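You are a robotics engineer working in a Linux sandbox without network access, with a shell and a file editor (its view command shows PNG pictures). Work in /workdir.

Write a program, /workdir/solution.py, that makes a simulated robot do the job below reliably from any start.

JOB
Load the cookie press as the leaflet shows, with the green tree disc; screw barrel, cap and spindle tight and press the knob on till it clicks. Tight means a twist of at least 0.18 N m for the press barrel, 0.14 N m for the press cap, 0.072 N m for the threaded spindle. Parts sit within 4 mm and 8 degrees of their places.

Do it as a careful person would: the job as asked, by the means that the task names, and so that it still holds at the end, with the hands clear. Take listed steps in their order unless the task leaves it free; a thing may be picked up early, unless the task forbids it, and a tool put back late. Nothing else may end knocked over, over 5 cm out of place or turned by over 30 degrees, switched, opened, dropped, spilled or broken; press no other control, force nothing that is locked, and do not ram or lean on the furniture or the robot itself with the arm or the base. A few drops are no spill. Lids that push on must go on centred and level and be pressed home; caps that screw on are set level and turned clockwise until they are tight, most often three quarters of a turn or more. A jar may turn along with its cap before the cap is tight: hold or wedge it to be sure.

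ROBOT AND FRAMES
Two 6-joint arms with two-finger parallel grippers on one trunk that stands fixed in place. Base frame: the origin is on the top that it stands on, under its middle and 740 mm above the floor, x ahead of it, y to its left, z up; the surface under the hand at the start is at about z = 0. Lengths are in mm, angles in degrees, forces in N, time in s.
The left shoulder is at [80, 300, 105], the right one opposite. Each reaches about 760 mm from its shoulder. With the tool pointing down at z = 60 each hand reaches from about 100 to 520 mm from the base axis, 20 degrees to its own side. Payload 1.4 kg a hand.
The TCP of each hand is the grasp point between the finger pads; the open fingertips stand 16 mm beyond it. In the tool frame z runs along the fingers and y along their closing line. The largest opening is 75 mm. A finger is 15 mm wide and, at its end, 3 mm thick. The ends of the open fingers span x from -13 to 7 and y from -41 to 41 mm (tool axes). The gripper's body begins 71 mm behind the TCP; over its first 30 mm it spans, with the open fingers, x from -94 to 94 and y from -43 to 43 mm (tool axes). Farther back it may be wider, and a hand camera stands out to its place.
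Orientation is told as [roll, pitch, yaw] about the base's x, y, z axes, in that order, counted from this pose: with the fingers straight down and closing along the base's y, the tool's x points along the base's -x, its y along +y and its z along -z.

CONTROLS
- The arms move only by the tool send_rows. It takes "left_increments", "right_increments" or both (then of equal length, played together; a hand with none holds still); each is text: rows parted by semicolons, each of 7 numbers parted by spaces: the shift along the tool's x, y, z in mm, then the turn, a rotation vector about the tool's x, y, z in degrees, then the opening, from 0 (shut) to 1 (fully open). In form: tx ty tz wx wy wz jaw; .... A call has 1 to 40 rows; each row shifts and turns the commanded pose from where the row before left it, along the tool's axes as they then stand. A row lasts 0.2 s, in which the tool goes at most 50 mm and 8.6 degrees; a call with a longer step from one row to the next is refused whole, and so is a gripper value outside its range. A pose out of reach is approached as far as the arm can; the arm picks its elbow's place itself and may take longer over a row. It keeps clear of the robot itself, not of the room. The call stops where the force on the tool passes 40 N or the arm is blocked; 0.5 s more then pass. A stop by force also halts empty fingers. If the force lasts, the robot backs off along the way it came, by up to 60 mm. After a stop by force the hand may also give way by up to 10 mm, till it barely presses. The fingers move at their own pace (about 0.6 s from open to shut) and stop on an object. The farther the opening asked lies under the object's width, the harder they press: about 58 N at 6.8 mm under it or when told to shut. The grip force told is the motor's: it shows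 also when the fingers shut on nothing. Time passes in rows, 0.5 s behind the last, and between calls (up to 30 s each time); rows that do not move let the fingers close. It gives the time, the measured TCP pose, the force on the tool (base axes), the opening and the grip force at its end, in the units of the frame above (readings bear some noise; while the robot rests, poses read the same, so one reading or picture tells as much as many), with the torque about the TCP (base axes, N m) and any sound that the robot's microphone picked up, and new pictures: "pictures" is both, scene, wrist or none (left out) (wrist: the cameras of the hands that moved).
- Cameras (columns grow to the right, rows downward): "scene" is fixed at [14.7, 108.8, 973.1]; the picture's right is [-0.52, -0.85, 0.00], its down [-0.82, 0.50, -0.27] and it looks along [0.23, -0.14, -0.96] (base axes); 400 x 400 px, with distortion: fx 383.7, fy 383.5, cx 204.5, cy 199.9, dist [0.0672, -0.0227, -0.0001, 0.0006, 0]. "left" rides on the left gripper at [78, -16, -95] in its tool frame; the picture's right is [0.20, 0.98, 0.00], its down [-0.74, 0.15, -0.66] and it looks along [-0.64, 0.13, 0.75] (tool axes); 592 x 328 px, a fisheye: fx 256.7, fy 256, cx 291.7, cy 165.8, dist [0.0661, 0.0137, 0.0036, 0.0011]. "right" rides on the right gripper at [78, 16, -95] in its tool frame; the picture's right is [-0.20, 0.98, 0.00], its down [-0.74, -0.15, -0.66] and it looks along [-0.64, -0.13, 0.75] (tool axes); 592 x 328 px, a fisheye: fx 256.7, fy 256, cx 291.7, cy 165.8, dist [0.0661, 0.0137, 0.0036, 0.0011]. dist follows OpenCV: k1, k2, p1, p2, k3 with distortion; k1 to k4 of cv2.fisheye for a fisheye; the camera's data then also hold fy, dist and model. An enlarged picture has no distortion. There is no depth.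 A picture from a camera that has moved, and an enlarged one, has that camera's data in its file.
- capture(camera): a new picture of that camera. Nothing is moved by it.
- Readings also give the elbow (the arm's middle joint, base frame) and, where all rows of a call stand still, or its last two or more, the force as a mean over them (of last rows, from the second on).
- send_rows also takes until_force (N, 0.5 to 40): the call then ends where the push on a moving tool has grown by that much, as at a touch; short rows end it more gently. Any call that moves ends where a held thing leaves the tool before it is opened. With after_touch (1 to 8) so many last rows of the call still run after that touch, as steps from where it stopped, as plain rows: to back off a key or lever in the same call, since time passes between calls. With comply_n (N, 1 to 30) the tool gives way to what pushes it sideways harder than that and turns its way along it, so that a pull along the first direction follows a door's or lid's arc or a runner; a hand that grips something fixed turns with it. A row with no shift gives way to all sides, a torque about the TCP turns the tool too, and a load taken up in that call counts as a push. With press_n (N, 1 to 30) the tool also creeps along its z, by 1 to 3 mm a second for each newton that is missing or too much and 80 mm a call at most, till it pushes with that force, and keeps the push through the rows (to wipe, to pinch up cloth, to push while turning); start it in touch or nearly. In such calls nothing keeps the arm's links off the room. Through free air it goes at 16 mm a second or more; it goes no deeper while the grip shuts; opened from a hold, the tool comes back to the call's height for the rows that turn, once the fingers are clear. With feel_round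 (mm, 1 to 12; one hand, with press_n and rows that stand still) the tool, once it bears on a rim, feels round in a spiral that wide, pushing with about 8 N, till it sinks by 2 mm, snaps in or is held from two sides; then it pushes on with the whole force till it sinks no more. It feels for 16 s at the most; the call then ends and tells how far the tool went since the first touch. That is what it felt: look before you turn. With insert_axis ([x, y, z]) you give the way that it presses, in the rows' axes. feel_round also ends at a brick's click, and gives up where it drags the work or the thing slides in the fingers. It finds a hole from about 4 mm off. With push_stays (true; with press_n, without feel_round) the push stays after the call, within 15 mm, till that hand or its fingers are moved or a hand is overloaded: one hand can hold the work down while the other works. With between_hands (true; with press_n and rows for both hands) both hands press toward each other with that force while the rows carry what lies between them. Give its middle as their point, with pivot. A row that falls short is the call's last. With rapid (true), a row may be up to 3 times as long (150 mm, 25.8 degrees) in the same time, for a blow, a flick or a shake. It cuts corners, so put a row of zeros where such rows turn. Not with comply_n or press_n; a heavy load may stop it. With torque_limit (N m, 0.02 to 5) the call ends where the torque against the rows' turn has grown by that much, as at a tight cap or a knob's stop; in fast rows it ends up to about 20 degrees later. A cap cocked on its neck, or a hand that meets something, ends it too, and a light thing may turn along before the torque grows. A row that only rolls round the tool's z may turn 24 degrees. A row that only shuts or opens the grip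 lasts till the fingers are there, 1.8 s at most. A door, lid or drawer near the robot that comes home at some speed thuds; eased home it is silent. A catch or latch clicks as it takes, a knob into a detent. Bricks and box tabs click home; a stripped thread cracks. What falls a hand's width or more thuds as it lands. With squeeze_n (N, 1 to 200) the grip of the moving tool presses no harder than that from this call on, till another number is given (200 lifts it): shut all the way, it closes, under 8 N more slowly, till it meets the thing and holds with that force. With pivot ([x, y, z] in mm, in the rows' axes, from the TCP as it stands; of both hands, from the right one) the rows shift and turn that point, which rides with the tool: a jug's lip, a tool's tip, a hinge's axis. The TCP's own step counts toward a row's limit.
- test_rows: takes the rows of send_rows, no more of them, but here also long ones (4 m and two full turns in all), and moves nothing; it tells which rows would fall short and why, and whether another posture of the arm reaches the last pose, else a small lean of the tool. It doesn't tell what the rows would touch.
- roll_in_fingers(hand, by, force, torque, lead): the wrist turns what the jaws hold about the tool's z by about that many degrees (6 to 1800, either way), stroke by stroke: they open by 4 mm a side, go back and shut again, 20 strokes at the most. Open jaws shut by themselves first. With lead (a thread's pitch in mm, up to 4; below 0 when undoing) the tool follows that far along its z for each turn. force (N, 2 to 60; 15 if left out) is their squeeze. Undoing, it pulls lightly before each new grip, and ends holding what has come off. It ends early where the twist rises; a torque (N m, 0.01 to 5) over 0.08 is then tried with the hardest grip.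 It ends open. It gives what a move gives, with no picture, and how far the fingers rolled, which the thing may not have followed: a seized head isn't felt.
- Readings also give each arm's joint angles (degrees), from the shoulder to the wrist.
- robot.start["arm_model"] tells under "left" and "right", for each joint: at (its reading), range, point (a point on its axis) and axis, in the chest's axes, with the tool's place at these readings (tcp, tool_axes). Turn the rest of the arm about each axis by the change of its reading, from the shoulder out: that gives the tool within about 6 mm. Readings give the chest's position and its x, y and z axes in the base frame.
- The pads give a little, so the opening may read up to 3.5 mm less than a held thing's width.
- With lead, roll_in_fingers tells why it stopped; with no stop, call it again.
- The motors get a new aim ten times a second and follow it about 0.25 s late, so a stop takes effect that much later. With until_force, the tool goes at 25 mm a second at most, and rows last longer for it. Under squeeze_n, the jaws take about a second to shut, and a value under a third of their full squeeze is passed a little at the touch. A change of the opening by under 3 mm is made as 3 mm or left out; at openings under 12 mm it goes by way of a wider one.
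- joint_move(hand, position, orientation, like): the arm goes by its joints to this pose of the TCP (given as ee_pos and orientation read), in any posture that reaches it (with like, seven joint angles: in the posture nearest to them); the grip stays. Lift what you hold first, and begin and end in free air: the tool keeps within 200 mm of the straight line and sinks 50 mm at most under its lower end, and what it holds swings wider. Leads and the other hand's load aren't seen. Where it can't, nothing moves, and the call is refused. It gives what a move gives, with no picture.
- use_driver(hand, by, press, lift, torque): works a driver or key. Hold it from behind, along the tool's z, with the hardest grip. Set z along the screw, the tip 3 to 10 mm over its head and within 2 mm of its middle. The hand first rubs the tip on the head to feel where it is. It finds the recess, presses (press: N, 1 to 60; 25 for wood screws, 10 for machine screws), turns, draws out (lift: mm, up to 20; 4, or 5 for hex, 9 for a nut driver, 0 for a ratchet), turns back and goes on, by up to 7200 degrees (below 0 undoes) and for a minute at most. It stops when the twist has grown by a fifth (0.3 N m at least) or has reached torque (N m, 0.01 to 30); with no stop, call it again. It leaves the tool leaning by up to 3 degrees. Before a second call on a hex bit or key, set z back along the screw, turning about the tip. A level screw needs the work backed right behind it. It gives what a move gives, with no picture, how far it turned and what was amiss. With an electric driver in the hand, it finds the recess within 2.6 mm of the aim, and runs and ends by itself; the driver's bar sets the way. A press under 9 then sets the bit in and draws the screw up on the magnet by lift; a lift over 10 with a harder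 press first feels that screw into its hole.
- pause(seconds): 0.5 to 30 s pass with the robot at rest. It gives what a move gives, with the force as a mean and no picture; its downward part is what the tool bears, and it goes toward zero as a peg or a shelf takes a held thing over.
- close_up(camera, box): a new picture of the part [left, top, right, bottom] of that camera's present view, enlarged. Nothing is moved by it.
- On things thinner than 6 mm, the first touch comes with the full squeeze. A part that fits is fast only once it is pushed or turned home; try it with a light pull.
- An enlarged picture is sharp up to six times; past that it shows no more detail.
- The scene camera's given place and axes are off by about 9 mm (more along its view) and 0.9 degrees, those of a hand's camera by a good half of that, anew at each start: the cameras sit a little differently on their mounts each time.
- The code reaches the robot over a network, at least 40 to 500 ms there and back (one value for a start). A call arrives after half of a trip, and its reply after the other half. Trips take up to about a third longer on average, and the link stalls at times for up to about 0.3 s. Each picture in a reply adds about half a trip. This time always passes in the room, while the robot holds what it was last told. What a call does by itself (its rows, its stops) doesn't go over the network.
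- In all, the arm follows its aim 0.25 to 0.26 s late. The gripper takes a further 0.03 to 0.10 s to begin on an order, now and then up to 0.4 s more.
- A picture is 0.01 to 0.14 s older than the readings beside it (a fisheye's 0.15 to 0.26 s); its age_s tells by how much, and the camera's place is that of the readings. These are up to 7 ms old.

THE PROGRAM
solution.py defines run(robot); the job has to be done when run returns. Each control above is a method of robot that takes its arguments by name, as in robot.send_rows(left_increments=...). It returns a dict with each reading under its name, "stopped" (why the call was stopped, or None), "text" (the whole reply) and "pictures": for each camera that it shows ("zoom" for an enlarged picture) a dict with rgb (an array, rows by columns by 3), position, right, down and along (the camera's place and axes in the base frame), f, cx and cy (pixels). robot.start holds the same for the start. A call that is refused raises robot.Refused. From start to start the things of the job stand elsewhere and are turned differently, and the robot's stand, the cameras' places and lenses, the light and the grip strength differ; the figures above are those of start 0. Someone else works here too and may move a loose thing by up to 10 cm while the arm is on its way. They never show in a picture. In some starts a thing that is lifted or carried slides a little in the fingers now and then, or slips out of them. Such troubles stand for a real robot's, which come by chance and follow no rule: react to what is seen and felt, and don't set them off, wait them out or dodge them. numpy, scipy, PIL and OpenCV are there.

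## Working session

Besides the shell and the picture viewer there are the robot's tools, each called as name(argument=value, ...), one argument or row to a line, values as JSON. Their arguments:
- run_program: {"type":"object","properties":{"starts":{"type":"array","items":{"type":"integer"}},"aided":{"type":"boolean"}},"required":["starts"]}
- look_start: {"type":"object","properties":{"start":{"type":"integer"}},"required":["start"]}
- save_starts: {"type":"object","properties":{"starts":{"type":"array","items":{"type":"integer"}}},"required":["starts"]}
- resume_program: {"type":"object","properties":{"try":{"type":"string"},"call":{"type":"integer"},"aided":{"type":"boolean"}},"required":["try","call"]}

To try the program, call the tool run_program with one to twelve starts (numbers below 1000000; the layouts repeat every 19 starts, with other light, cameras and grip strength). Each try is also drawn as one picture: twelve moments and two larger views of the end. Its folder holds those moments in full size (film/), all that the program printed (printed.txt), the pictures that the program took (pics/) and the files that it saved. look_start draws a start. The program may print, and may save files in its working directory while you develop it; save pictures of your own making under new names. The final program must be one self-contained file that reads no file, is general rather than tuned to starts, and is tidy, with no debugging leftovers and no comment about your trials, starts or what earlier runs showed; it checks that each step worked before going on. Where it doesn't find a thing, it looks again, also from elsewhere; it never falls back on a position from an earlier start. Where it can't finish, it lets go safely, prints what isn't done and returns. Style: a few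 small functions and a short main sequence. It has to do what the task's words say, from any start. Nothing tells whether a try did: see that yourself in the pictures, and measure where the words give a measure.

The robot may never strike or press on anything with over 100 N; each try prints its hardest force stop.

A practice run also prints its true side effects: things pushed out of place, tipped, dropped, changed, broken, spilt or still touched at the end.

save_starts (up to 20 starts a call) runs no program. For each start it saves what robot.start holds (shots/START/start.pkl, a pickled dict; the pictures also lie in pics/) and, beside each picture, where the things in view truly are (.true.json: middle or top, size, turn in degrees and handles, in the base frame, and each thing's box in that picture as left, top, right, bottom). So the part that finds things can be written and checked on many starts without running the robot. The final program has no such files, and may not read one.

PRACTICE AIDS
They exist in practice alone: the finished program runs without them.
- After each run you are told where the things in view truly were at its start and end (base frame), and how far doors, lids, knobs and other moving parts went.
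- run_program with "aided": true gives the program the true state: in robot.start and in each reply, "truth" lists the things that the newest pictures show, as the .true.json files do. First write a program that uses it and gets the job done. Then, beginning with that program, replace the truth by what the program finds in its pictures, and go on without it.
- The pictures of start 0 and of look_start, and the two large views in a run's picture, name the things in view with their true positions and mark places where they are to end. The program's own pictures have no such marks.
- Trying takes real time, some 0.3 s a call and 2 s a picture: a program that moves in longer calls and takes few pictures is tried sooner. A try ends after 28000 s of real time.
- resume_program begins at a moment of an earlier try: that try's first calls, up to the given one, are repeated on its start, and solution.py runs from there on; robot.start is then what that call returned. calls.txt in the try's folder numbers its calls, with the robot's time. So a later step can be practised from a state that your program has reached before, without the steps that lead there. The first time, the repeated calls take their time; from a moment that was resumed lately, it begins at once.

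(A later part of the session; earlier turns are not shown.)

```bash
cd /workdir; cat src/f_find.py src/m_survey.py src/n_look.py
```

```text
# ---------------------------------------------------------------- finding things

# Colours against the table's wood: the mean and the spread of brightness and two hues.
LOOKS = {
    "green": [(-0.4, -1.15, 0.2), (0.3, 0.25, 0.12)],
    "yellow": [(0, -0.5, 0.8), (0.3, 0.15, 0.22)],
    "red": [(-0.5, 1.25, -0.18), (0.3, 0.28, 0.1)],
    "orange": [(-0.8, 0.42, 0.3), (0.35, 0.13, 0.16)],
    "cream": [(0, -0.105, 0.15), (0.3, 0.03, 0.09)],
    "grey": [(-0.3, 0.01, -0.16), (0.45, 0.035, 0.09)],
}
WOOD, PAPER = (0.25, 0.025, 0.06), (0.15, 0.025, 0.05)       # the spreads of the two backgrounds
COLOURS = {"disc": "green", "cross disc": "yellow", "star disc": "red", "knob": "red", "cap": "orange",
           "ring": "orange", "dough": "cream", "barrel": None, "piston": "grey", "spindle": "grey"}
SPARES = ("cross disc", "star disc")
VOXEL, CORNER, GRID = 4, np.array([80, -480, 2]), (120, 240, 32)
VOXELS = (np.moveaxis(np.indices(GRID), 0, -1) * VOXEL + CORNER).astype(np.float32)
RESTS = [UP, -UP] + [turn(yaw * UP) @ turn(tilt * Y) @ UP for tilt, step in ((45, 45), (90, 15))
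                     for yaw in range(0, 360, step)]


def backgrounds(view, table):
    """The pixels that look toward the table's top, and those that look toward the leaflet."""
    rays = view.rays(np.indices(view.rgb.shape[1::-1]).T) @ view.frame[:3, :3].T
    ground = view.eye + rays * (view.eye[2] / np.maximum(-rays[..., 2:], 1e-3))
    frame, half = table.leaflet
    eye, along = carry(np.linalg.inv(frame), view.eye), rays @ frame[:3, :3]
    face = eye + along * ((-half[0] - eye[0]) / np.maximum(along[..., :1], 1e-3))
    paper = np.all(np.abs(face[..., 1:]) < half[1:] + [10, 5], -1) & (carry(frame, face)[..., 2] > 0)
    top = np.all((ground[..., :2] > [20, -600]) & (ground[..., :2] < [600, 600]), -1) & ~paper
    return top & ~view.fingers, paper & ~view.fingers


def colour_shares(view, top, paper):
    """For each pixel, how likely it has each of the looks."""
    tones = cv2.GaussianBlur(view.tones, (0, 0), 0.8) - np.median(view.tones[top], axis=0)
    tones[..., 1] -= 0.65 * tones[..., 2]

    def odds(mean, spread):
        return np.exp(-np.sum(((tones - mean) / spread) ** 2, -1) / 2) / np.prod(spread)
    rivals = 3 + 3 * odds(0, WOOD)
    if paper.any():
        rivals += 30 * paper * odds(np.median(tones[paper], axis=0), PAPER)
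    looks = np.stack([odds(*look) for look in LOOKS.values()], -1)
    return (looks / (looks + rivals[..., None])).astype(np.float32)


def colour_votes(views, table):
    """For each look, in what share of the views each voxel over the table shows it."""
    votes, count = np.zeros((*GRID, len(LOOKS)), np.float32), np.full(GRID, 2, np.float32)
    for view in views:
        (top, paper), pixels = backgrounds(view, table), view.project(VOXELS)
        if top.sum() < 3000:
            continue
        seen = view.inside(pixels)
        columns, rows = np.moveaxis(np.where(seen[..., None], pixels + 0.5, 0).astype(int), -1, 0)
        seen &= (top | paper)[rows, columns]
        votes[seen] += colour_shares(view, top, paper)[rows[seen], columns[seen]]
        count += seen
    return dict(zip(LOOKS, np.moveaxis(votes / count[..., None], -1, 0)))


def peaks(score, count=6):
    """The best cells of a map of the table, as their scores and places."""
    for _ in range(count):
        cell = np.array(np.unravel_index(score.argmax(), score.shape))
        yield score.max(), np.append(CORNER[:2] + cell * VOXEL, 0)
        score[tuple(slice(max(k - 8, 0), k + 9) for k in cell)] = -1


def coloured_places(part, votes):
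    """Likely ways for a part to rest on the table: with its colour within it, and none of it around."""
    part.frame = pose(-part.height / 2 * UP)
    cloud = np.random.default_rng(0).uniform(-1, 1, (30000, 3)) * (np.array([part.radius] * 2 + [part.height / 2]) + 12)
    gap = part.gap(cloud)
    inner, outer = cloud[gap < 0][:150], cloud[(gap > 5) & (gap < 12)][:150]
    layers = np.pad(np.moveaxis(votes, 2, 0), ((0, 0), (20, 20), (20, 20)))

    def mean(points):
        cells = np.rint((points - CORNER * UP) / VOXEL).astype(int) + [20, 20, 0]
        cells = cells[(cells[:, 2] >= 0) & (cells[:, 2] < GRID[2])]
        return sum(layers[z, x:x + GRID[0], y:y + GRID[1]] for x, y, z in cells) / len(cells)

    for axis, floor in itertools.product(RESTS, (4, POST) if part.height < 5 else (6,)):
        frame = standing((0, 0, 0), axis)
        frame = lifted(frame, floor - carry(frame, inner)[:, 2].min())
        for score, place in peaks(mean(carry(frame, inner)) - mean(carry(frame, outer))):
            yield score * (1.5 if axis[2] == 1 else 1), pose(place) @ frame @ part.frame


def lying_places(part, views):
    """Likely places of a lying tube, which mirrors the table: each edge votes for the axis it would outline."""
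    votes, levels = np.zeros((2, 2, 24, *GRID[:2])), (part.radius, part.radius + BOARD)
    for view in views:
        gx, gy = (slope[..., 0] for slope in view.slopes(1.0))
        edge = cv2.Canny((1000 * gx).astype(np.int16), (1000 * gy).astype(np.int16), 50, 100, L2gradient=True) > 0
        edge &= ~view.fingers
        pixels = np.argwhere(edge)[:, ::-1]
        rays, beside = (view.rays(p) @ view.frame[:3, :3].T for p in (pixels, pixels + unit(np.c_[gy[edge], -gx[edge]])))
        normals = unit(np.cross(rays, beside))
        yaws = np.degrees(np.arctan2(normals[:, 0], -normals[:, 1])) % 180
        normals *= np.sign(np.sum(normals * np.cross(turn(yaws[:, None] * UP) @ X, rays), -1))[:, None]
        for k, side in np.ndindex(2, 2):
            start = view.eye + (2 * side - 1) * part.radius * normals
            far = (start[:, 2] - levels[k]) / np.maximum(-rays[:, 2], 1e-3)
            cells = ((start + rays * far[:, None] - CORNER)[:, :2] / VOXEL + 0.5)
            votes[k, side] += np.histogramdd(np.c_[yaws / 7.5, cells], [np.arange(n + 1) for n in votes.shape[2:]])[0]
    votes = ndimage.gaussian_filter1d(np.sqrt(votes), 0.6, 2, mode="wrap")
    cells = np.moveaxis(np.indices((33, 33)) - 16, 0, -1) * VOXEL
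    for k, j in np.ndindex(2, 24):
        axis = turn(7.5 * (j + 0.5) * UP) @ X
        off = cells @ np.cross(UP, axis)[:2]
        line = (np.abs(cells @ axis[:2]) < part.height / 2) * (np.exp(-off ** 2 / 12) - 0.35 * np.exp(-off ** 2 / 100))
        for score, place in peaks(np.minimum(*(cv2.filter2D(side, -1, line) for side in votes[k, :, j]))):
            yield score, standing(place + levels[k] * UP - part.height / 2 * axis, axis)


def best_views(part, views, count=8):
    def worth(view):
        return view.clear(view.project(outline([part]))).mean() / norm(view.eye - part.middle)
    return sorted(views, key=worth)[-count:]


def find(table, part, views, votes, expected):
    """Stands a part where it best fits the views, and tells how well it does. An expected place counts double."""
    if part.name == "barrel":
        places, shift = lying_places(part, views), (2.5, 2.5, 10)
    else:
        votes = votes[COLOURS[part.name]].copy()
        points = VOXELS[votes > 0.05]
        off_fixtures = np.min([fixture.gap(points) for fixture in table.fixtures[:4]], 0)
        votes[votes > 0.05] *= (table.gap(points, table.stands) > 2) & (off_fixtures > 25)
        if part.name in SPARES:
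            votes *= norm(VOXELS - table.stands[0].middle) < 120
        places, shift = coloured_places(part, votes), (5, 5, 3)
    if part in table.press:
        places, shift = ((score, pose([*frame[:2, 3], table.top])) for score, frame in places), (5, 5, 0.5)
    places = [(score * (1 + sum(norm(carry(frame, part.height / 2 * UP) - spot) < 15 for spot in expected)), frame)
              for score, frame in places]
    tried, options = [], [(0, -1, part.frame)]
    for score, part.frame in sorted(places, key=lambda place: -place[0]):
        if len(tried) == 10 or (max(option[0] for option in options) > 0.14 and score < 0.6 * options[1][1]):
            break
        if table.gap(part.middle[None], table.stands) > 8 and not any(
                norm(middle - part.middle) < 25 and abs(axis @ part.axis) > 0.8 for middle, axis in tried):
            tried.append((part.middle, part.axis))
            near = best_views(part, views)
            fit([part], near, shift, (3, 3, 0), part.centre, rounds=(1, 0.5))
            fit([part], near, np.minimum(shift, 2), (8, 8, 0), part.centre, rounds=(1, 0.5, 0.25))
            options.append((match([part], near, [], 6), score, part.frame))
    merit, _, part.frame = max(options, key=lambda option: option[0] * option[1])
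    return merit


def find_leaflet(views):
    """The box round the leaflet, from the features that lie in its leaning plane."""
    points = []
    for i, j, a, b in matched_rays(views):
        a, b, base = a @ views[i].frame[:3, :3].T, b @ views[j].frame[:3, :3].T, views[j].eye - views[i].eye
        square = np.cross(a, b)
        good = (np.abs(unit(square) @ base) < 2) & (norm(square) > 0.15)
        points.append((views[i].eye + a * (np.sum(np.cross(base, b) * square, -1) / norm(square) ** 2)[:, None])[good])
    points = np.concatenate(points)
    points = points[np.all((points > [250, -500, 15]) & (points < [750, 500, 300]), -1)]
    trios = points[np.random.default_rng(0).integers(len(points), size=(500, 3))]
    normals = unit(np.cross(trios[:, 1] - trios[:, 0], trios[:, 2] - trios[:, 0]))
    near = np.abs(points @ normals.T - np.sum(normals * trios[:, 0], -1)) < 5
    points = points[near[:, (near.sum(0) * (np.abs(normals[:, 0]) > 0.5)).argmax()]]
    normal = np.linalg.svd(points - points.mean(0), full_matrices=False)[2][2]
    back = normal * np.sign(normal[0])
    side = unit(np.cross(UP, back))
    frame = pose(points.mean(0), np.column_stack([back, side, np.cross(back, side)]))
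    ends = np.percentile((points - points.mean(0)) @ side, [0.5, 99.5])
    half = np.array([40, np.ptp(ends) / 2 + 25, 160])
    return frame @ pose([half[0] - 2, ends.mean(), half[2] - 10 - frame[2, 3] / frame[2, 2]]), half


# ---------------------------------------------------------------- survey

# For the left arm, mirrored for the right: the tool's x, y, z, yaw, pitch and lean.
LOOKOUTS = [(320, 300, 160, 0, 0, 0), (210, 330, 165, -80, 5, 12), (215, 280, 160, -10, 3, 0),
            (250, 130, 160, -20, 0, 0), (220, 30, 170, -100, 5, 25), (160, 80, 270, -45, 35, 0),
            (220, 160, 190, 0, 40, -30), (260, 330, 270, -55, 35, 25)]
PARKING = (200, 450, 280, 50, 35, 0)


def station(arm, x, y, z, yaw, pitch, lean):
    return pose([x, y * arm.side, z], facing(yaw * arm.side, pitch, lean * arm.side))


def park(arms):
    """Takes arms out of the way. Each plans its next move as if the other were parked too."""
    for arm in arms:
        if not arm.parked:
            arm.shun = arm.other.bulk(arm.other.q)
            arm.travel(station(arm, *PARKING))
        arm.parked, arm.shun = True, arm.other.bulk(arm.other.joints(station(arm.other, *PARKING))[0])


def tour(arm, attempt):
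    """Pictures from an arm's lookouts. These shift from one attempt to the next, and rise over what is in the way."""
    views, random = [], np.random.default_rng(attempt)
    for lookout in LOOKOUTS:
        lookout = lookout + min(attempt, 1) * random.uniform(-1, 1, 6) * [25, 25, 0, 15, 0, 0]
        for rise in (0, 50, 100):
            tool = station(arm, *lookout + rise * np.array([0, 0, 1, 0, 0.25, 0]))
            if arm.joints(tool)[1] > 1 and arm.clearance(arm.joints(tool)[0], arm.width) > 15:
                arm.travel(tool)
                views.append(arm.view(arm.robot.capture(camera=arm.name)["pictures"][arm.name]))
                break
    park([arm])
    return views


def chart(table, views, but=(), missed=None):
    """Maps the parts that lie about. One that the views hardly show stays where it was, unless it was missed there."""
    votes, known = colour_votes(views, table), table.parts
    table.parts = {part.name: part for part in but if part} if known and known["ring"] in but else {}
    for name in COLOURS:
        part = known.get(name) or Part(name)
        before, expected = part.frame, [part.middle] if name in known and name != missed else []
        if part not in but and find(table, part, views, votes, expected) < 0.14 and expected:
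            part.frame = before
        part.confirmed = name == missed and norm(part.middle - carry(before, part.height / 2 * UP)) < 10
        table.parts[name] = part
        for stand, (owner, level) in zip(table.stands, (("disc", POST), ("spindle", BOARD))):
            upright = abs(part.axis[2]) > 0.95 and abs(outline([part])[:, 2].min() - level - 3) < 8
            if name == owner and part not in but and (upright or before is None):
                stand.frame = pose(part.middle * [1, 1, 0])
        if name == "ring":
            table.press = table.press or [part]
            table.stack(part.middle, part.height / 2)
            table.top = part.at(0)[2]
    table.floor = BOARD


def first_survey(arms, table):
    views = []
    for arm, other in itertools.permutations(arms):
        arm.other, arm.shun = other, other.bulk(other.q)
        arm.glide(pose([-10, 0, 150 - arm.aim[2, 3]]) @ arm.aim, 12)
        views += tour(arm, 0)
    calibrate(arms, views)
    table.leaflet = find_leaflet(views)
    chart(table, views)


def search(arms, table, name):
    """Surveys the table anew for a missing thing, well clear of where a missing press may stand."""
    fixtures = table.fixtures
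    if name == "press":
        top = max(outline(table.press)[:, 2])
        table.fixtures = fixtures + [pillar("unknown", table.press[0].at(0), 120, top)]
    table.floor = TALLEST
    try:
        park(arms)
        views = [view for arm in arms for view in tour(arm, table.failures)]
    finally:
        table.fixtures, table.floor = fixtures, BOARD
    placed = [arm.load for arm in arms] + table.press[int(name == "press"):]
    chart(table, views, placed, "ring" if name == "press" else name)


# ---------------------------------------------------------------- looking closely

Vantage = namedtuple("Vantage", "score arm tool")


def vantages(arms, parts, points, way, slant):
    """Poses for a hand's camera to see points of some parts from, at a slant to a direction, the best first."""
    middle, distance = (points.max(0) + points.min(0)) / 2, 125 + 0.7 * np.ptp(points, axis=0).max()
    frames, options = pose(middle, facing(*grid(YAWS[::2], np.arange(-20, 61, 10), (-25, 0, 25)))), []
    for arm, back in itertools.product(arms, (0, 50, 100)):
        view = View(arm, arm.lens)
        spot = arm.mount[:3, 3] * [1, 0, 1] + (distance + back) * turn((-12 if arm.load else -28) * Y) @ UP
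        tools = frames @ pose(-spot)
        lines = (tools @ arm.mount)[:, :3, 3] - middle
        off = np.abs(angle(lines, way) - slant)
        tools, lines, off = tools[off < 25], lines[off < 25], off[off < 25]
        free = arm.table.gap(middle + lines[:, None] * np.linspace(0.2, 1, 9)[:, None], [arm.load, *parts]).min(-1)
        score = np.minimum(np.minimum(arm.ease(tools, arm.span), free + 2), 20) - off / 2.5 - effort(arm, tools)
        score -= 25 * (1 - view.clear(view.project(carry(view.tool @ np.linalg.inv(tools), points[::4]))).mean(-1))
        options += map(Vantage, score - 4 * arm.parked - back / 20, itertools.repeat(arm), tools)
    return sorted(options, key=lambda option: -option.score)


def effort(arm, tools):
    """What it costs to turn the hand to each pose. After a failure chance adds to it, so that others get a turn."""
    chance = np.random.default_rng(arm.table.failures).uniform(0, 2 * min(arm.table.failures, 2), len(tools))
    return 0.015 * norm(turn_of(tools[:, :3, :3] @ arm.tool[:3, :3].T)) + chance


def go(arm, tool):
    """Takes one hand to a pose, with the other out of its way."""
    park([arm.other])
    arm.travel(tool)


def find_near(part, view, shift, tilt, others, least):
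    """Fits a part to an enlarged picture as it should stand, or else leaning any way."""
    start, middle = part.frame, part.middle
    for lean in [np.zeros(3), *(20 * turn(YAWS[::10, None] * part.axis) @ start[:3, 0])]:
        part.frame = swing(middle, lean) @ start
        if sight([part], [view], shift, tilt, pose(middle), others, least):
            return
    part.frame = start
    raise Missing(part.name)


def find_exactly(arm, part):
    view = arm.zoom(outline([part]), 30)
    find_near(part, view, (3, 3, 1.8), 3, arm.table.around(part), FAINTLY if part.confirmed else SURELY)


def find_press(table, views, height, but):
    """Finds the press without one part in enlarged pictures, most exactly about a height."""
    table.stack(np.append(table.press[0].at(0)[:2], table.top), 0)
    seen = sight(table.shell(but), views, (2.5, 2.5, 1.2), (0.4, 0.4, 0), table.seat(height), [but, *table.press])
    table.stack(table.press[0].at(height), height)
    table.top += 0.2 * np.clip(table.press[0].at(0)[2] - table.top, -2, 2)
    return seen


def rim_edge(part, view, radius, height):
    """How marked an edge there is at a radius of the barrel's end, once that end is fitted to the view."""
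    fit([part], [view], 1.5, (1, 1, 0), part.frame @ pose(height * UP))
    radii = np.arange(20, 24, 0.1)
    pixels = view.project(part.circle(radii, height))
    tones = cv2.remap(view.tones, pixels.astype(np.float32), None, cv2.INTER_LINEAR)
    steps = norm(np.gradient(ndimage.uniform_filter1d(tones, 3, 0), axis=0)) * view.clear(pixels).all(0)
    return (steps / (steps.max(0) + 0.01)).mean(1)[np.abs(radii - radius) < 0.25].max()


def right_way(arm, part):
    """Whether the barrel's top is where it is thought to be. That end alone is chamfered inside."""
    start, view = part.frame, arm.zoom(part.circle(part.radius, part.height))
    chamfered = rim_edge(part, view, 21.8, part.height)
    part.reverse()
    plain = rim_edge(part, view, 21, 0)
    part.frame = start
    return chamfered > plain


def tell_ends(arms, part):
    """Finds the barrel's foot, which alone takes the ring's thread."""
    foot, top = (vantages(arms, [part], part.circle(part.radius, height), way, 32)[0]
                 for height, way in ((0, -part.axis), (part.height, part.axis)))
    if foot.score > top.score:
        top = foot
        part.reverse()
    go(top.arm, top.tool)
    find_exactly(top.arm, part)
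    if not right_way(top.arm, part):
        part.reverse()


def astray(table, part, height):
    """How far a part's foot is beside the press's axis, how far above a height, and how much it leans."""
    offset = part.at(0) - table.seat(height)[:3, 3]
    return norm(offset[:2]), offset[2], angle(part.axis, UP)


def at_press(table, part):
    return norm((part.middle - table.press[0].middle)[:2]) < 15


def colours(view, points):
    """The red, green and blue of those points that lie in the picture and beside the fingers."""
    columns, rows = np.rint(view.project(points)[view.clear(view.project(points))]).astype(int).T
    return view.rgb[rows, columns].T


def colour_shows(view, part, press):
    """Whether the disc or the dough lies in the press. The walls mirror them, so colour tells more than edges."""
    if part.name == "disc":
        rim, floor = (colours(view, press[0].circle(*circle)) for circle in ((26, 22), (19, 12)))
        return np.sum(rim[1] > rim[0]) <= 0.03 * rim.shape[1] and np.sum(floor[1] > floor[0]) > floor.shape[1] / 2
    top = part.circle(np.array([5, 10, 15]), part.height).reshape(-1, 3)
    red = colours(view, top[~press[-1].hides(top, view.eye)])[0]
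    return np.sum(red > 0.55 * np.median(view.rgb[..., 0])) > 0.7 * len(red)


def inspect(arms, table, part):
    """Checks that a part which the hand has left rests in the press. If not, it no longer counts to it."""
    place = PLACES[part.name]
    _, arm, tool = vantages(arms, table.press, outline(table.press), UP, place.slant)[0]
    go(arm, tool)
    view = arm.zoom(outline(table.press))
    if not find_press(table, [view], place.rim, part) and not table.press[0].confirmed:
        raise Missing("press")
    table.press[0].confirmed = False
    table.press.remove(part)
    if part.name not in ("disc", "dough"):
        find_near(part, view, (1, 1, 2), 0.5 if part.name in INNER else 2, table.press, FAINTLY)
    elif not colour_shows(view, part, table.press):
        raise Missing(part.name)
    aside, above, lean = astray(table, part, place.rest)
    if part.name == "barrel" and above < -2.6 and not right_way(arm, part):
        part.reverse()
        raise Trouble("the barrel is upside down")
    if aside > 4.5 or above > 4 or lean > 6:
        raise Trouble(f"the {part.name} sits {above:.0f} mm high, {aside:.0f} mm aside and {lean:.0f} degrees askew")
    table.add(part, part.level)
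```

```bash
cd /workdir; cat src/p_hands.py src/q_screw.py src/z_main.py
```

```text
# ---------------------------------------------------------------- taking

# The height on the part that meets this spot of the tool, the tool's pitches against the part's
# axis (the best first), and the squeeze in N.
Grip = namedtuple("Grip", "height spot pitches squeeze", defaults=[200])
GRIPS = {
    "disc": Grip(1.2, (2, 0, 12), (12, 20, 4, 28, -8), 25),
    "barrel": Grip(72, (-2, 0, 2), (55, 63, 45, -55, -65, -45, 70)),
    "dough": Grip(70, (0, 0, 8), (20, 28, 12, 36, 45, 55, 65, -55, 75, -65), 2),
    "piston": Grip(19.5, (2, 0, 12.5), (12, 20, 28, 4, -8, -20)),
    "cap": Grip(8, (1, 0, 10), (12, 20, 28, 4, -8, -20)),
    "spindle": Grip(89, (-1, 0, 4), (30, 25, 36, 45, 55, 65, -55, -65)),
    "knob": Grip(9, (1, 0, 10), (28, 22, 35, -28, -36, -45)),
}
CROSSWISE = (80, -80, 65, -65, 95, -95, 55, -55, 110, -110)       # pitches for a part that is only laid aside
LONG, EITHER_WAY_UP = ("barrel", "dough", "spindle"), ("disc", "dough")
STANDOFF = 48       # how far behind a grip the hand stops to look

Stance = namedtuple("Stance", "score arm tool")     # the tool's pose in the part's frame


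def holding(grip, pitch):
    """The frame of a part in that of the tool which grips it."""
    return pose(grip.spot) @ np.linalg.inv(pose(grip.height * UP, facing(0, pitch)))


def ground(part):
    return min(outline([part])[:, 2].min(), BOARD + 5)


def lowest(part):
    """How low in the press the hand takes a part's foot, roughly."""
    return max(PLACES[part.name].rest, PLACES[part.name].rim + 12 - GRIPS[part.name].height)


def room_at_press(arm, part, hold, width):
    """For each yaw, how well the arm can stand over the press and put a part in."""
    table = arm.table
    low, high = (arm.ease(spun(table.seat(level), YAWS) @ np.linalg.inv(hold), width, [part, *table.press], 0)
                 for level in (lowest(part), PLACES[part.name].rim + 20))
    return np.minimum(low, high + 2)


def stance(arms, part, aside):
    """The best arm and grip to take a part with and, unless it is only laid aside, to put it in."""
    grip, turns = GRIPS[part.name], spun(np.eye(4), YAWS)
    best = Stance(-min(arms[0].table.failures, 6), None, None)
    width = part.girth(grip.height) + 9
    if part.name in EITHER_WAY_UP or (aside and part.name == "barrel"):
        turns = np.r_[turns, turns @ part.end_for_end]
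    near_first = sorted(arms, key=lambda arm: -arm.side * part.middle[1])
    for (rank, pitch), arm in itertools.product(enumerate(CROSSWISE if aside else grip.pitches), near_first):
        hold = holding(grip, pitch)
        tools = part.frame @ turns @ np.linalg.inv(hold)
        tools = tools[tools[:, 2, 2] < -0.3]
        if len(tools) and best.score < 15 - 0.5 * rank:
            score = np.minimum(arm.ease(tools, width, [part], ground(part)),
                               arm.ease(backed(tools, STANDOFF), OPEN, [], ground(part)) + 3)
            worth = min(score.max(), 16) - 0.5 * rank
            if worth > best.score and not aside:
                worth = min(worth, room_at_press(arm, part, hold, width).max() - 0.5 * rank)
            if worth > best.score:
                tool = tools[np.argmax(score - effort(arm, tools))]
                best = Stance(worth, arm, np.linalg.inv(part.frame) @ tool)
    return best


def approach(arms, part, aside):
    """Brings a hand right behind its grip on a part, and finds the part exactly from there."""
    for _ in range(3):
        _, arm, tool = stance(arms, part, aside)
        if arm is None:
            raise Trouble(f"there is no room to grip the {part.name} as it lies")
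        foot, axis = part.at(0), part.axis
        go(arm, backed(part.frame @ tool, STANDOFF))
        find_exactly(arm, part)
        if norm(part.at(0) - foot) < 9 and angle(part.axis, axis) < 6:
            break
    return arm, part.frame @ tool


def measure_load(arm, views):
    """Finds how the load sits in the fingers, between which it may have slid or swung."""
    part, start, pivot = arm.load, arm.load.frame, arm.tool @ pose(GRIPS[arm.load.name].spot)
    for swung in (0, 20, -20, 40, -40, 60, -60):
        part.frame = swing(pivot[:3, 3], swung * pivot[:3, 1]) @ start
        if sight([part], views, (2, 0.5, 2), (0.7, 3, 0.7), pivot, arm.table.around(part)):
            arm.hold = np.linalg.inv(arm.tool) @ part.frame
            return True
    part.frame = start
    return False


def take(arms, part, aside=False):
    """Grips a part and lifts it. Tells which arm has it."""
    grip = GRIPS[part.name]
    width = part.girth(grip.height)
    arm, tool = approach(arms, part, aside)
    rooms = [arm.ease(tool, width + spare, [part], ground(part)) for spare in (9, 16)]
    arm.opening = width + (16 if rooms[1] > min(rooms[0], 10) - 1 else 9)
    tips = carry(tool, finger_corners(arm.opening)[:, 0].reshape(-1, 3))[:, 2].min()
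    tool = lifted(tool, max(ground(part) + min(grip.height - 2.7, 2) - tips, 0))
    arm.glide(backed(tool, 28), 10)
    arm.settle(1.2)
    arm.glide(tool, 7)
    if tips > ground(part):
        arm.settle(1.2)
    arm.jaws(0, 6, squeeze_n=grip.squeeze)
    if not 0.7 * width < arm.width < width + 4:
        raise Missing(part.name)
    if part.name in EITHER_WAY_UP and part.axis @ tool[:3, 2] > 0:
        part.reverse()
    part.dent = max(1 - arm.width / width, 0) * arm.tool[:3, 1] @ part.frame[:3, :3] * (part.name == "dough")
    arm.load, arm.hold = part, np.linalg.inv(arm.tool) @ part.frame
    arm.grasp, arm.source, arm.fumbles = arm.width, part.frame, 0
    arm.glide(lifted(arm.aim, 80 if part.name == "dough" else 50))      # held so lightly, it may swing down
    measure_load(arm, [arm.zoom(outline([part]), 20)])
    return arm


def let_go(arm, opening):
    if arm.load:
        arm.load.dent, arm.load = np.zeros(3), None
    arm.jaws(opening, 3)
    if arm.width < arm.opening - 5:     # the fingers have met something, and would drag it along
        arm.jaws(arm.width - 3, 3)
        arm.glide(lifted(arm.aim, 25), 5)
        arm.jaws(opening, 3)
    arm.retreat()


def set_down(arm, tool):
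    """Lowers the load at a pose of the tool till it bears on the table, and lets go."""
    arm.travel(lifted(tool, 45))
    arm.glide(lifted(tool, 12))
    arm.settle(1.5)
    for height in range(9, -13, -3):
        arm.glide(lifted(tool, height))
        if arm.tool[2, 3] > arm.aim[2, 3] + 2.5:
            break
    let_go(arm, arm.width + 12)


def lay_aside(arms, arm):
    """Lays a long part on the bare table, turned such that it can be gripped well."""
    part, table, pitches = arm.load, arm.table, np.arange(-70, 71)
    pitch = pitches[np.abs((facing(0, pitches) @ arm.hold[:3, 2])[:, 2]).argmin()]
    bearing, reach, side = grid(np.arange(-70, 71, 5), (260, 300, 340, 380), np.arange(-90, 91, 30))
    spots = arm.links.points[0] * [1, 1, 0] + reach[:, None] * (turn(bearing[:, None] * UP) @ X)
    tools = pose(spots + part.radius * UP, facing(bearing + side, pitch)) @ pose(-carry(arm.hold, part.height / 2 * UP))
    off_boards = norm(spots[:, None] - [stand.at(0) for stand in table.stands]).min(-1) - BOARD_SPAN
    score = np.minimum(arm.ease(tools, OPEN, [], 0), 13) + np.minimum(table.gap(spots, [part]), 70) / 5
    score += np.minimum(off_boards, 0) / 5 - norm(spots - table.press[0].middle) / 100

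    def worth(k):
        part.frame = tools[k] @ arm.hold
        return score[k] + min(stance(arms, part, False).score, 12)
    arm.load = None
    best = max((np.argmax(score - 99 * (side != way)) for way in np.unique(side)), key=worth)
    arm.load = part
    set_down(arm, tools[best])


def fetch(arms, table, part):
    """Takes a part such that it can go in foot first. One that lies badly for that is first laid aside."""
    if part.name == "barrel" and not at_press(table, part):
        tell_ends(arms, part)
    if part.name in LONG and part.axis[2] < 0.7 and stance(arms, part, False).score < 6:
        lay_aside(arms, take(arms, part, aside=True))
    return take(arms, part)


# ---------------------------------------------------------------- putting in

def longest_run(free):
    """The highest yaw and the span of the longest run of free yaws."""
    labels = ndimage.label(np.tile(free, 2))[0]
    run = np.flatnonzero(labels == np.bincount(labels, labels > 0).argmax()) if free.any() else np.zeros(1)
    span = min(6 * np.ptp(run), 150)
    return YAWS[0] + 6 * run.mean() + span / 2, span


def over(arm, height, yaw):
    """The tool's pose that holds its load on the press's axis."""
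    return spun(arm.table.seat(height), yaw) @ np.linalg.inv(arm.hold)


class Watcher:
    """The free hand, while its camera looks at the press from the side of the hand that loads it."""

    def __init__(self, holder):
        self.holder, self.arm, self.table, self.part = holder, holder.other, holder.table, holder.load
        self.rim = PLACES[self.part.name].rim
        self.drift = np.eye(4)      # how the two arms disagree
        self.steady = False         # whether the last look showed the press

    def __enter__(self):
        self.arm.shun = self.holder.bulk(self.holder.q, astray(self.table, self.part, lowest(self.part))[1])
        options = vantages([self.arm], [self.part, *self.table.press], self.scene(), UP, 60)
        best = max(options[:150], key=self.worth)
        if self.worth(best) > -15:
            self.arm.travel(best.tool)
        return self

    def __exit__(self, *_):
        park([self.arm])

    def worth(self, vantage):
        """A vantage should be free to get to, and look past the holder, best along its fingers' closing line."""
        arm, holder, share = self.arm, self.holder, np.linspace(0.1, 1, 10)[:, None]
        way = arm.clearance(arm.goal + share * (arm.joints(vantage.tool)[0] - arm.goal), arm.span).min()
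        spot = self.table.press[0].at(self.rim)
        line = (vantage.tool @ arm.mount)[:3, 3] - spot
        balls = np.array([ball for ball in hand_balls(holder.width, holder.side) if ball[3] > 13])
        free = (cdist(spot + share * line, carry(holder.tool, balls[:, :3])) - balls[:, 3]).min()
        sideways = abs(unit(line[:2]) @ unit(holder.tool[:2, 1]))
        return vantage.score + 3 * min(way - 10, 0) + min(free - 30, 0) / 2 + 12 * (sideways - 1)

    def scene(self):
        points = outline([self.part, *self.table.press])
        return points[np.abs(points[:, 2] - self.rim + 30) < 100]

    def register(self, view, parts, point, shift, tilt):
        """Places the watcher's picture such that it shows parts where the holder has them."""
        start, pivot = [part.frame for part in parts], standing(point, unit(view.eye - point))
        seen = sight(parts, [view], shift, tilt, pivot, [self.part, *self.table.press])
        self.drift = start[0] @ np.linalg.inv(parts[0].frame) @ self.drift
        for part, frame in zip(parts, start):
            part.frame = frame
        view.place(self.drift)
        return seen

    def look(self):
        """Finds the load in the fingers and the press as it stands to the load. Tells whether each shows."""
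        table, part, ring = self.table, self.part, self.table.press[0]
        views = [self.holder.zoom(np.r_[outline([part]), ring.circle(32, self.rim)])]
        if not self.steady:
            find_press(table, views, self.rim, part)
        if not self.arm.parked:
            self.drift = pose(ring.at(self.rim) - carry(np.linalg.inv(self.drift), ring.at(self.rim)))
            side = self.arm.zoom(carry(np.linalg.inv(self.drift), self.scene()), 20)
            side.other = self.holder
            side.place(self.drift)
            if self.register(side, table.shell(part), ring.at(self.rim), 3, self.rim / 300):
                views.append(side)
        held = measure_load(self.holder, views)
        if held and views[1:]:
            self.register(views[1], [part], part.at(0), 1.5, 0.05)
        self.steady = find_press(table, views, self.rim, part)
        return held, self.steady


def deepest(arm, yaw, opening):
    """How low the load can be held before it rests or the fingers near the press."""
    place = PLACES[arm.load.name]
    levels = np.arange(place.rim + 12, place.rest - 2.5, -0.5)
    balls = np.concatenate([hand_balls(width, arm.side) for width in np.linspace(arm.width, opening, 5)])
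    gaps = arm.table.gap(carry(over(arm, levels, yaw), balls[:, :3]), [arm.load]) - balls[:, 3]
    return levels[max(np.cumprod(gaps.min(-1) > 2.8).sum() - 1, 0)]


def line_up(arm, watcher, yaw, level):
    """Brings the load's foot to a level on the press's axis. It comes from above, so that it goes on straight."""
    bias = np.zeros(3)
    for tolerance in (-1, 0.7, 0.7, 0.9, 1.1, 1.3, np.inf):
        held, steady = watcher.look()
        if not (held and steady):
            held, steady = watcher.look()
        if not steady:
            raise Missing("press")
        if not held:
            raise Trouble(f"the {arm.load.name} doesn't show in the fingers")
        aside, above, lean = astray(arm.table, arm.load, level)
        if lean > 10:
            raise Trouble(f"the {arm.load.name} has swung in the fingers")
        if max(aside, abs(above) / 3, lean / 2.5) < tolerance:
            return
        arm.glide(pose(bias) @ over(arm, level + 4, yaw), 5)
        arm.settle(0)
        arm.glide(lifted(arm.aim, -4), 2)
        bias += 0.6 * np.clip(arm.table.seat(level)[:3, 3] - arm.load.at(0), -3, 3)


def insert(arm, watcher, yaw, opening):
    """Lowers the load into the press as far as the fingers can go with it."""
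    part, place = arm.load, PLACES[arm.load.name]
    for _ in range(4):
        line_up(arm, watcher, yaw, max(place.rim + place.hover, deepest(arm, yaw, opening)))
        depth, above_rim, start = deepest(arm, yaw, opening), arm.aim, astray(arm.table, part, 0)[1]
        if depth > place.rim:
            return
        for level in sorted({max(depth, place.rim - 12), depth}, reverse=True):
            arm.glide(lifted(above_rim, level - start), 2 if level > place.rim - 20 else 8)
            watcher.look()
            aside, above, lean = astray(arm.table, part, max(level, place.rest))
            if aside > place.aside or above > place.above or lean > 10:
                break
        else:
            return
        arm.glide(above_rim, 4)
        if all(watcher.look()) and astray(arm.table, part, place.rim)[1] < -1:      # a thread has caught after all
            arm.glide(lifted(above_rim, depth - start), 2)
            return
    raise Trouble(f"the {part.name} doesn't go in")


def press_home(arm):
    """Pushes the load down ever harder till it has clicked."""
    for push in range(8, 34, 4):
        arm.move(rest=2, push=push)
        if arm.clicked:
            break
    arm.move(rest=3, push=np.linspace(push, 0, 5)[1:])
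    if not arm.clicked:
        raise Trouble(f"the {arm.load.name} doesn't click")


def put_in(arm):
    part, place = arm.load, PLACES[arm.load.name]
    opening = part.girth(GRIPS[part.name].height) + (4 if part.name == "piston" else 12)
    room = room_at_press(arm, part, arm.hold, opening)
    yaw, span = longest_run(room > min(8, room.max() - 3)) if part.name == "spindle" else (YAWS[room.argmax()], 0)
    go(arm, over(arm, place.rim + 22, yaw))
    arm.clicked = False
    with Watcher(arm) as watcher:
        insert(arm, watcher, yaw, opening)
    if part.name == "knob":
        press_home(arm)
    arm.load, part.dent, part.turned = None, np.zeros(3), 0.0
    arm.table.add(part, place.rest)
    if part.name == "spindle":      # it stands by itself only once its thread has caught
        stroke(arm, part, arm.hold, yaw, span, 6)
    let_go(arm, opening)


# ---------------------------------------------------------------- screwing

# How a threaded part is gripped, its thread's lead, the twist that is tight in N m, and the push in N
# by which the table's friction holds the press against that twist.
Thread = namedtuple("Thread", "grip lead tight push")
THREADS = {
    "barrel": Thread(Grip(95, (0, 0, 4), (12, 20, 4, 28)), 3, 0.18, 28),
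    "cap": Thread(GRIPS["cap"]._replace(pitches=(12, 20, 28, 4)), 3, 0.14, 23),
    "spindle": Thread(GRIPS["spindle"]._replace(pitches=(25, 30, 20, 36, 45)), 4, 0.072, 19),
}


def free_turn(arm, part, hold):
    """The first yaw and the span of the longest free stroke round a part's axis."""
    tools = spun(part.frame, YAWS) @ np.linalg.inv(hold)
    rooms = [arm.ease(backed(tools, by), OPEN, arm.table.press, 0) for by in (0, 35)]
    return longest_run((rooms[0] > 9) & (rooms[1] > 3))


def best_turner(arms, part, grip):
    """The arm and the hold that give the longest strokes."""
    def worth(option):
        arm, pitch = option
        return free_turn(arm, part, holding(grip, pitch))[1] * (1 - abs(pitch - 12) / 60) * (1 - 0.15 * arm.parked)
    arm, pitch = max(itertools.product(arms, grip.pitches), key=worth)
    return arm, holding(grip, pitch)


def last_twists(part):
    """The last two twists read, less the wrist's own friction, which the first ones show."""
    return np.array(part.twists[-2:]) - min(np.median(part.twists[:15]), 0.13)


def is_tight(part):
    spare = last_twists(part) - THREADS[part.name].tight
    return spare.min() > 0 and spare.mean() > 0.035


def stroke(arm, part, hold, start, span, force):
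    """Turns the gripped part clockwise under a downward force, noting the twists. Tells the yaw that it got to."""
    pieces, lead, sink = int(span / 26 + 1), THREADS[part.name].lead, 0

    def postures(angles, sink):
        frames = spun(lifted(part.frame, -lead * angles / 360 - sink), start - angles)
        return arm.joints(frames @ np.linalg.inv(hold))[0]
    arm.move(rest=3, push=np.linspace(0, force, 4))
    height = arm.tool[2, 3]
    for piece, angles in enumerate(np.split(np.linspace(0, span, 4 * pieces + 1)[1:], pieces)):
        sink = np.clip(sink + 0.3 * (force - arm.force[2]) + force / 40, -3, 10)       # the fingers creep down
        arm.move(postures(angles, sink), push=force)
        part.twists.append(arm.moment[2])
        if piece and (is_tight(part) or norm((arm.tool - arm.aim)[:2, 3]) > 14):
            break
    crept = np.clip(height - arm.tool[2, 3] - lead * angles[-1] / 360 - 3, 0, 8)
    arm.move(postures(angles[-1:], crept), rest=3, push=np.linspace(force, 0, 5)[1:])
    part.turned += angles[-1]
    return start - angles[-1]


def follow(arm, part):
    """Finds the press, and how high the part that is being screwed in stands in it."""
    table, rim = arm.table, PLACES[part.name].rim
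    view = arm.zoom(np.r_[outline([part]), table.press[0].circle(32, rim)])
    if not sight([part], [view], (2, 2, 1.2), (0.3, 0.3, 0), part.centre, table.press):
        raise Trouble(f"the {part.name} doesn't show on the press")
    foot = part.middle - part.height / 2 * UP
    table.stack(np.append(foot[:2], table.press[0].at(0)[2]), 0)
    find_press(table, [view], rim, part)
    part.level = foot[2] - table.press[0].at(0)[2]
    table.stack(foot, part.level)


def screw(arms, table, part):
    thread, place = THREADS[part.name], PLACES[part.name]
    arm, hold = best_turner(arms, part, thread.grip)
    opening = part.girth(thread.grip.height) + 16

    def gripping(yaw):
        return spun(part.frame, yaw) @ np.linalg.inv(hold)
    start, span = free_turn(arm, part, hold)
    go(arm, backed(gripping(start), 35))
    arm.opening = opening
    follow(arm, part)
    full = (place.rest - place.seat) / thread.lead * 360
    limit = max(full, part.turned) + 360
    while part.turned < limit and span > 20:
        arm.glide(gripping(start), 7)
        arm.settle(1.5)
        arm.jaws(0, squeeze_n=200)
        yaw = stroke(arm, part, hold, start, span, thread.push)
        part.level = max(part.level - thread.lead * (start - yaw) / 360, place.seat)
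        table.stack(np.append(carry(arm.tool @ hold, thread.grip.height * UP)[:2], table.press[0].at(0)[2]), 0)
        arm.jaws(opening)
        if not is_tight(part):
            start, span = free_turn(arm, part, hold)
            start = yaw + (start - yaw + 90) % 360 - 90
        arm.move(arm.joints(gripping(np.linspace(yaw, start, int(abs(start - yaw) / 6) + 2)))[0], rest=2)
        follow(arm, part)
        if is_tight(part) and (part.level < place.seat + 1.5 or part.turned > 0.8 * full):
            arm.retreat()
            part.level = place.seat
            print(f"The {part.name} is tight: it took {last_twists(part).mean():.2f} N m.")
            return
    raise Trouble(f"the {part.name} doesn't get tight")


# ---------------------------------------------------------------- the job

def withdraw(arm):
    """Gets a hand clear after a step went wrong. It keeps what it holds."""
    if arm.parked:
        return
    try:
        arm.move(rest=5)
        if arm.load:
            arm.glide(lifted(arm.aim, np.clip(PLACES[arm.load.name].rim + 20 - arm.load.at(0)[2], 0, 70)))
        elif arm.opening < OPEN or arm.clearance(arm.q, OPEN) < 10:
            let_go(arm, arm.width + 12)
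    except Trouble as trouble:
        print(f"while withdrawing: {trouble}")


def give_up(arm):
    """Puts back what the hand holds, and gets it clear."""
    try:
        if arm.load:
            set_down(arm, arm.source @ np.linalg.inv(arm.hold))
        park([arm])
    except Trouble as trouble:
        print(f"while clearing the {arm.name} hand: {trouble}")


def assemble(arms, table, part):
    """Puts a part in its place in the press, and tries again where that goes wrong."""
    missing, doubts = None, 0
    for table.failures in range(12):
        try:
            if missing:
                search(arms, table, missing)
            if part not in table.press:
                put_in(next((arm for arm in arms if arm.load), None) or fetch(arms, table, part))
            inspect(arms, table, part)
            if part.name in THREADS:
                screw(arms, table, part)
            return
        except Trouble as trouble:
            print(f"{part.name}: {trouble}")
            missing = getattr(trouble, "name", None)
            if missing == part.name and at_press(table, part) and doubts < 2:       # it may be in all the same
                missing, doubts = None, doubts + 1
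                table.add(part, PLACES[part.name].rest)
            for arm in arms:
                withdraw(arm)
                arm.fumbles += missing is None
                if arm.load and arm.fumbles > 2:        # a fresh grip may do better
                    give_up(arm)
                    missing = part.name
    raise Trouble(f"gave up on the {part.name}")


def run(robot):
    table, steps = Table(), list(PLACES)
    arms = [Arm(robot, name, table) for name in ("left", "right")]
    try:
        first_survey(arms, table)
        while steps:
            assemble(arms, table, table.parts[steps[0]])
            steps.pop(0)
        print("The press is loaded, tight and has its knob on.")
    except Exception as trouble:        # whatever it was, the hands have to get clear
        print(f"Stopped: {trouble}. Not done: {', '.join(steps)}.")
    for arm in arms:
        give_up(arm)
```

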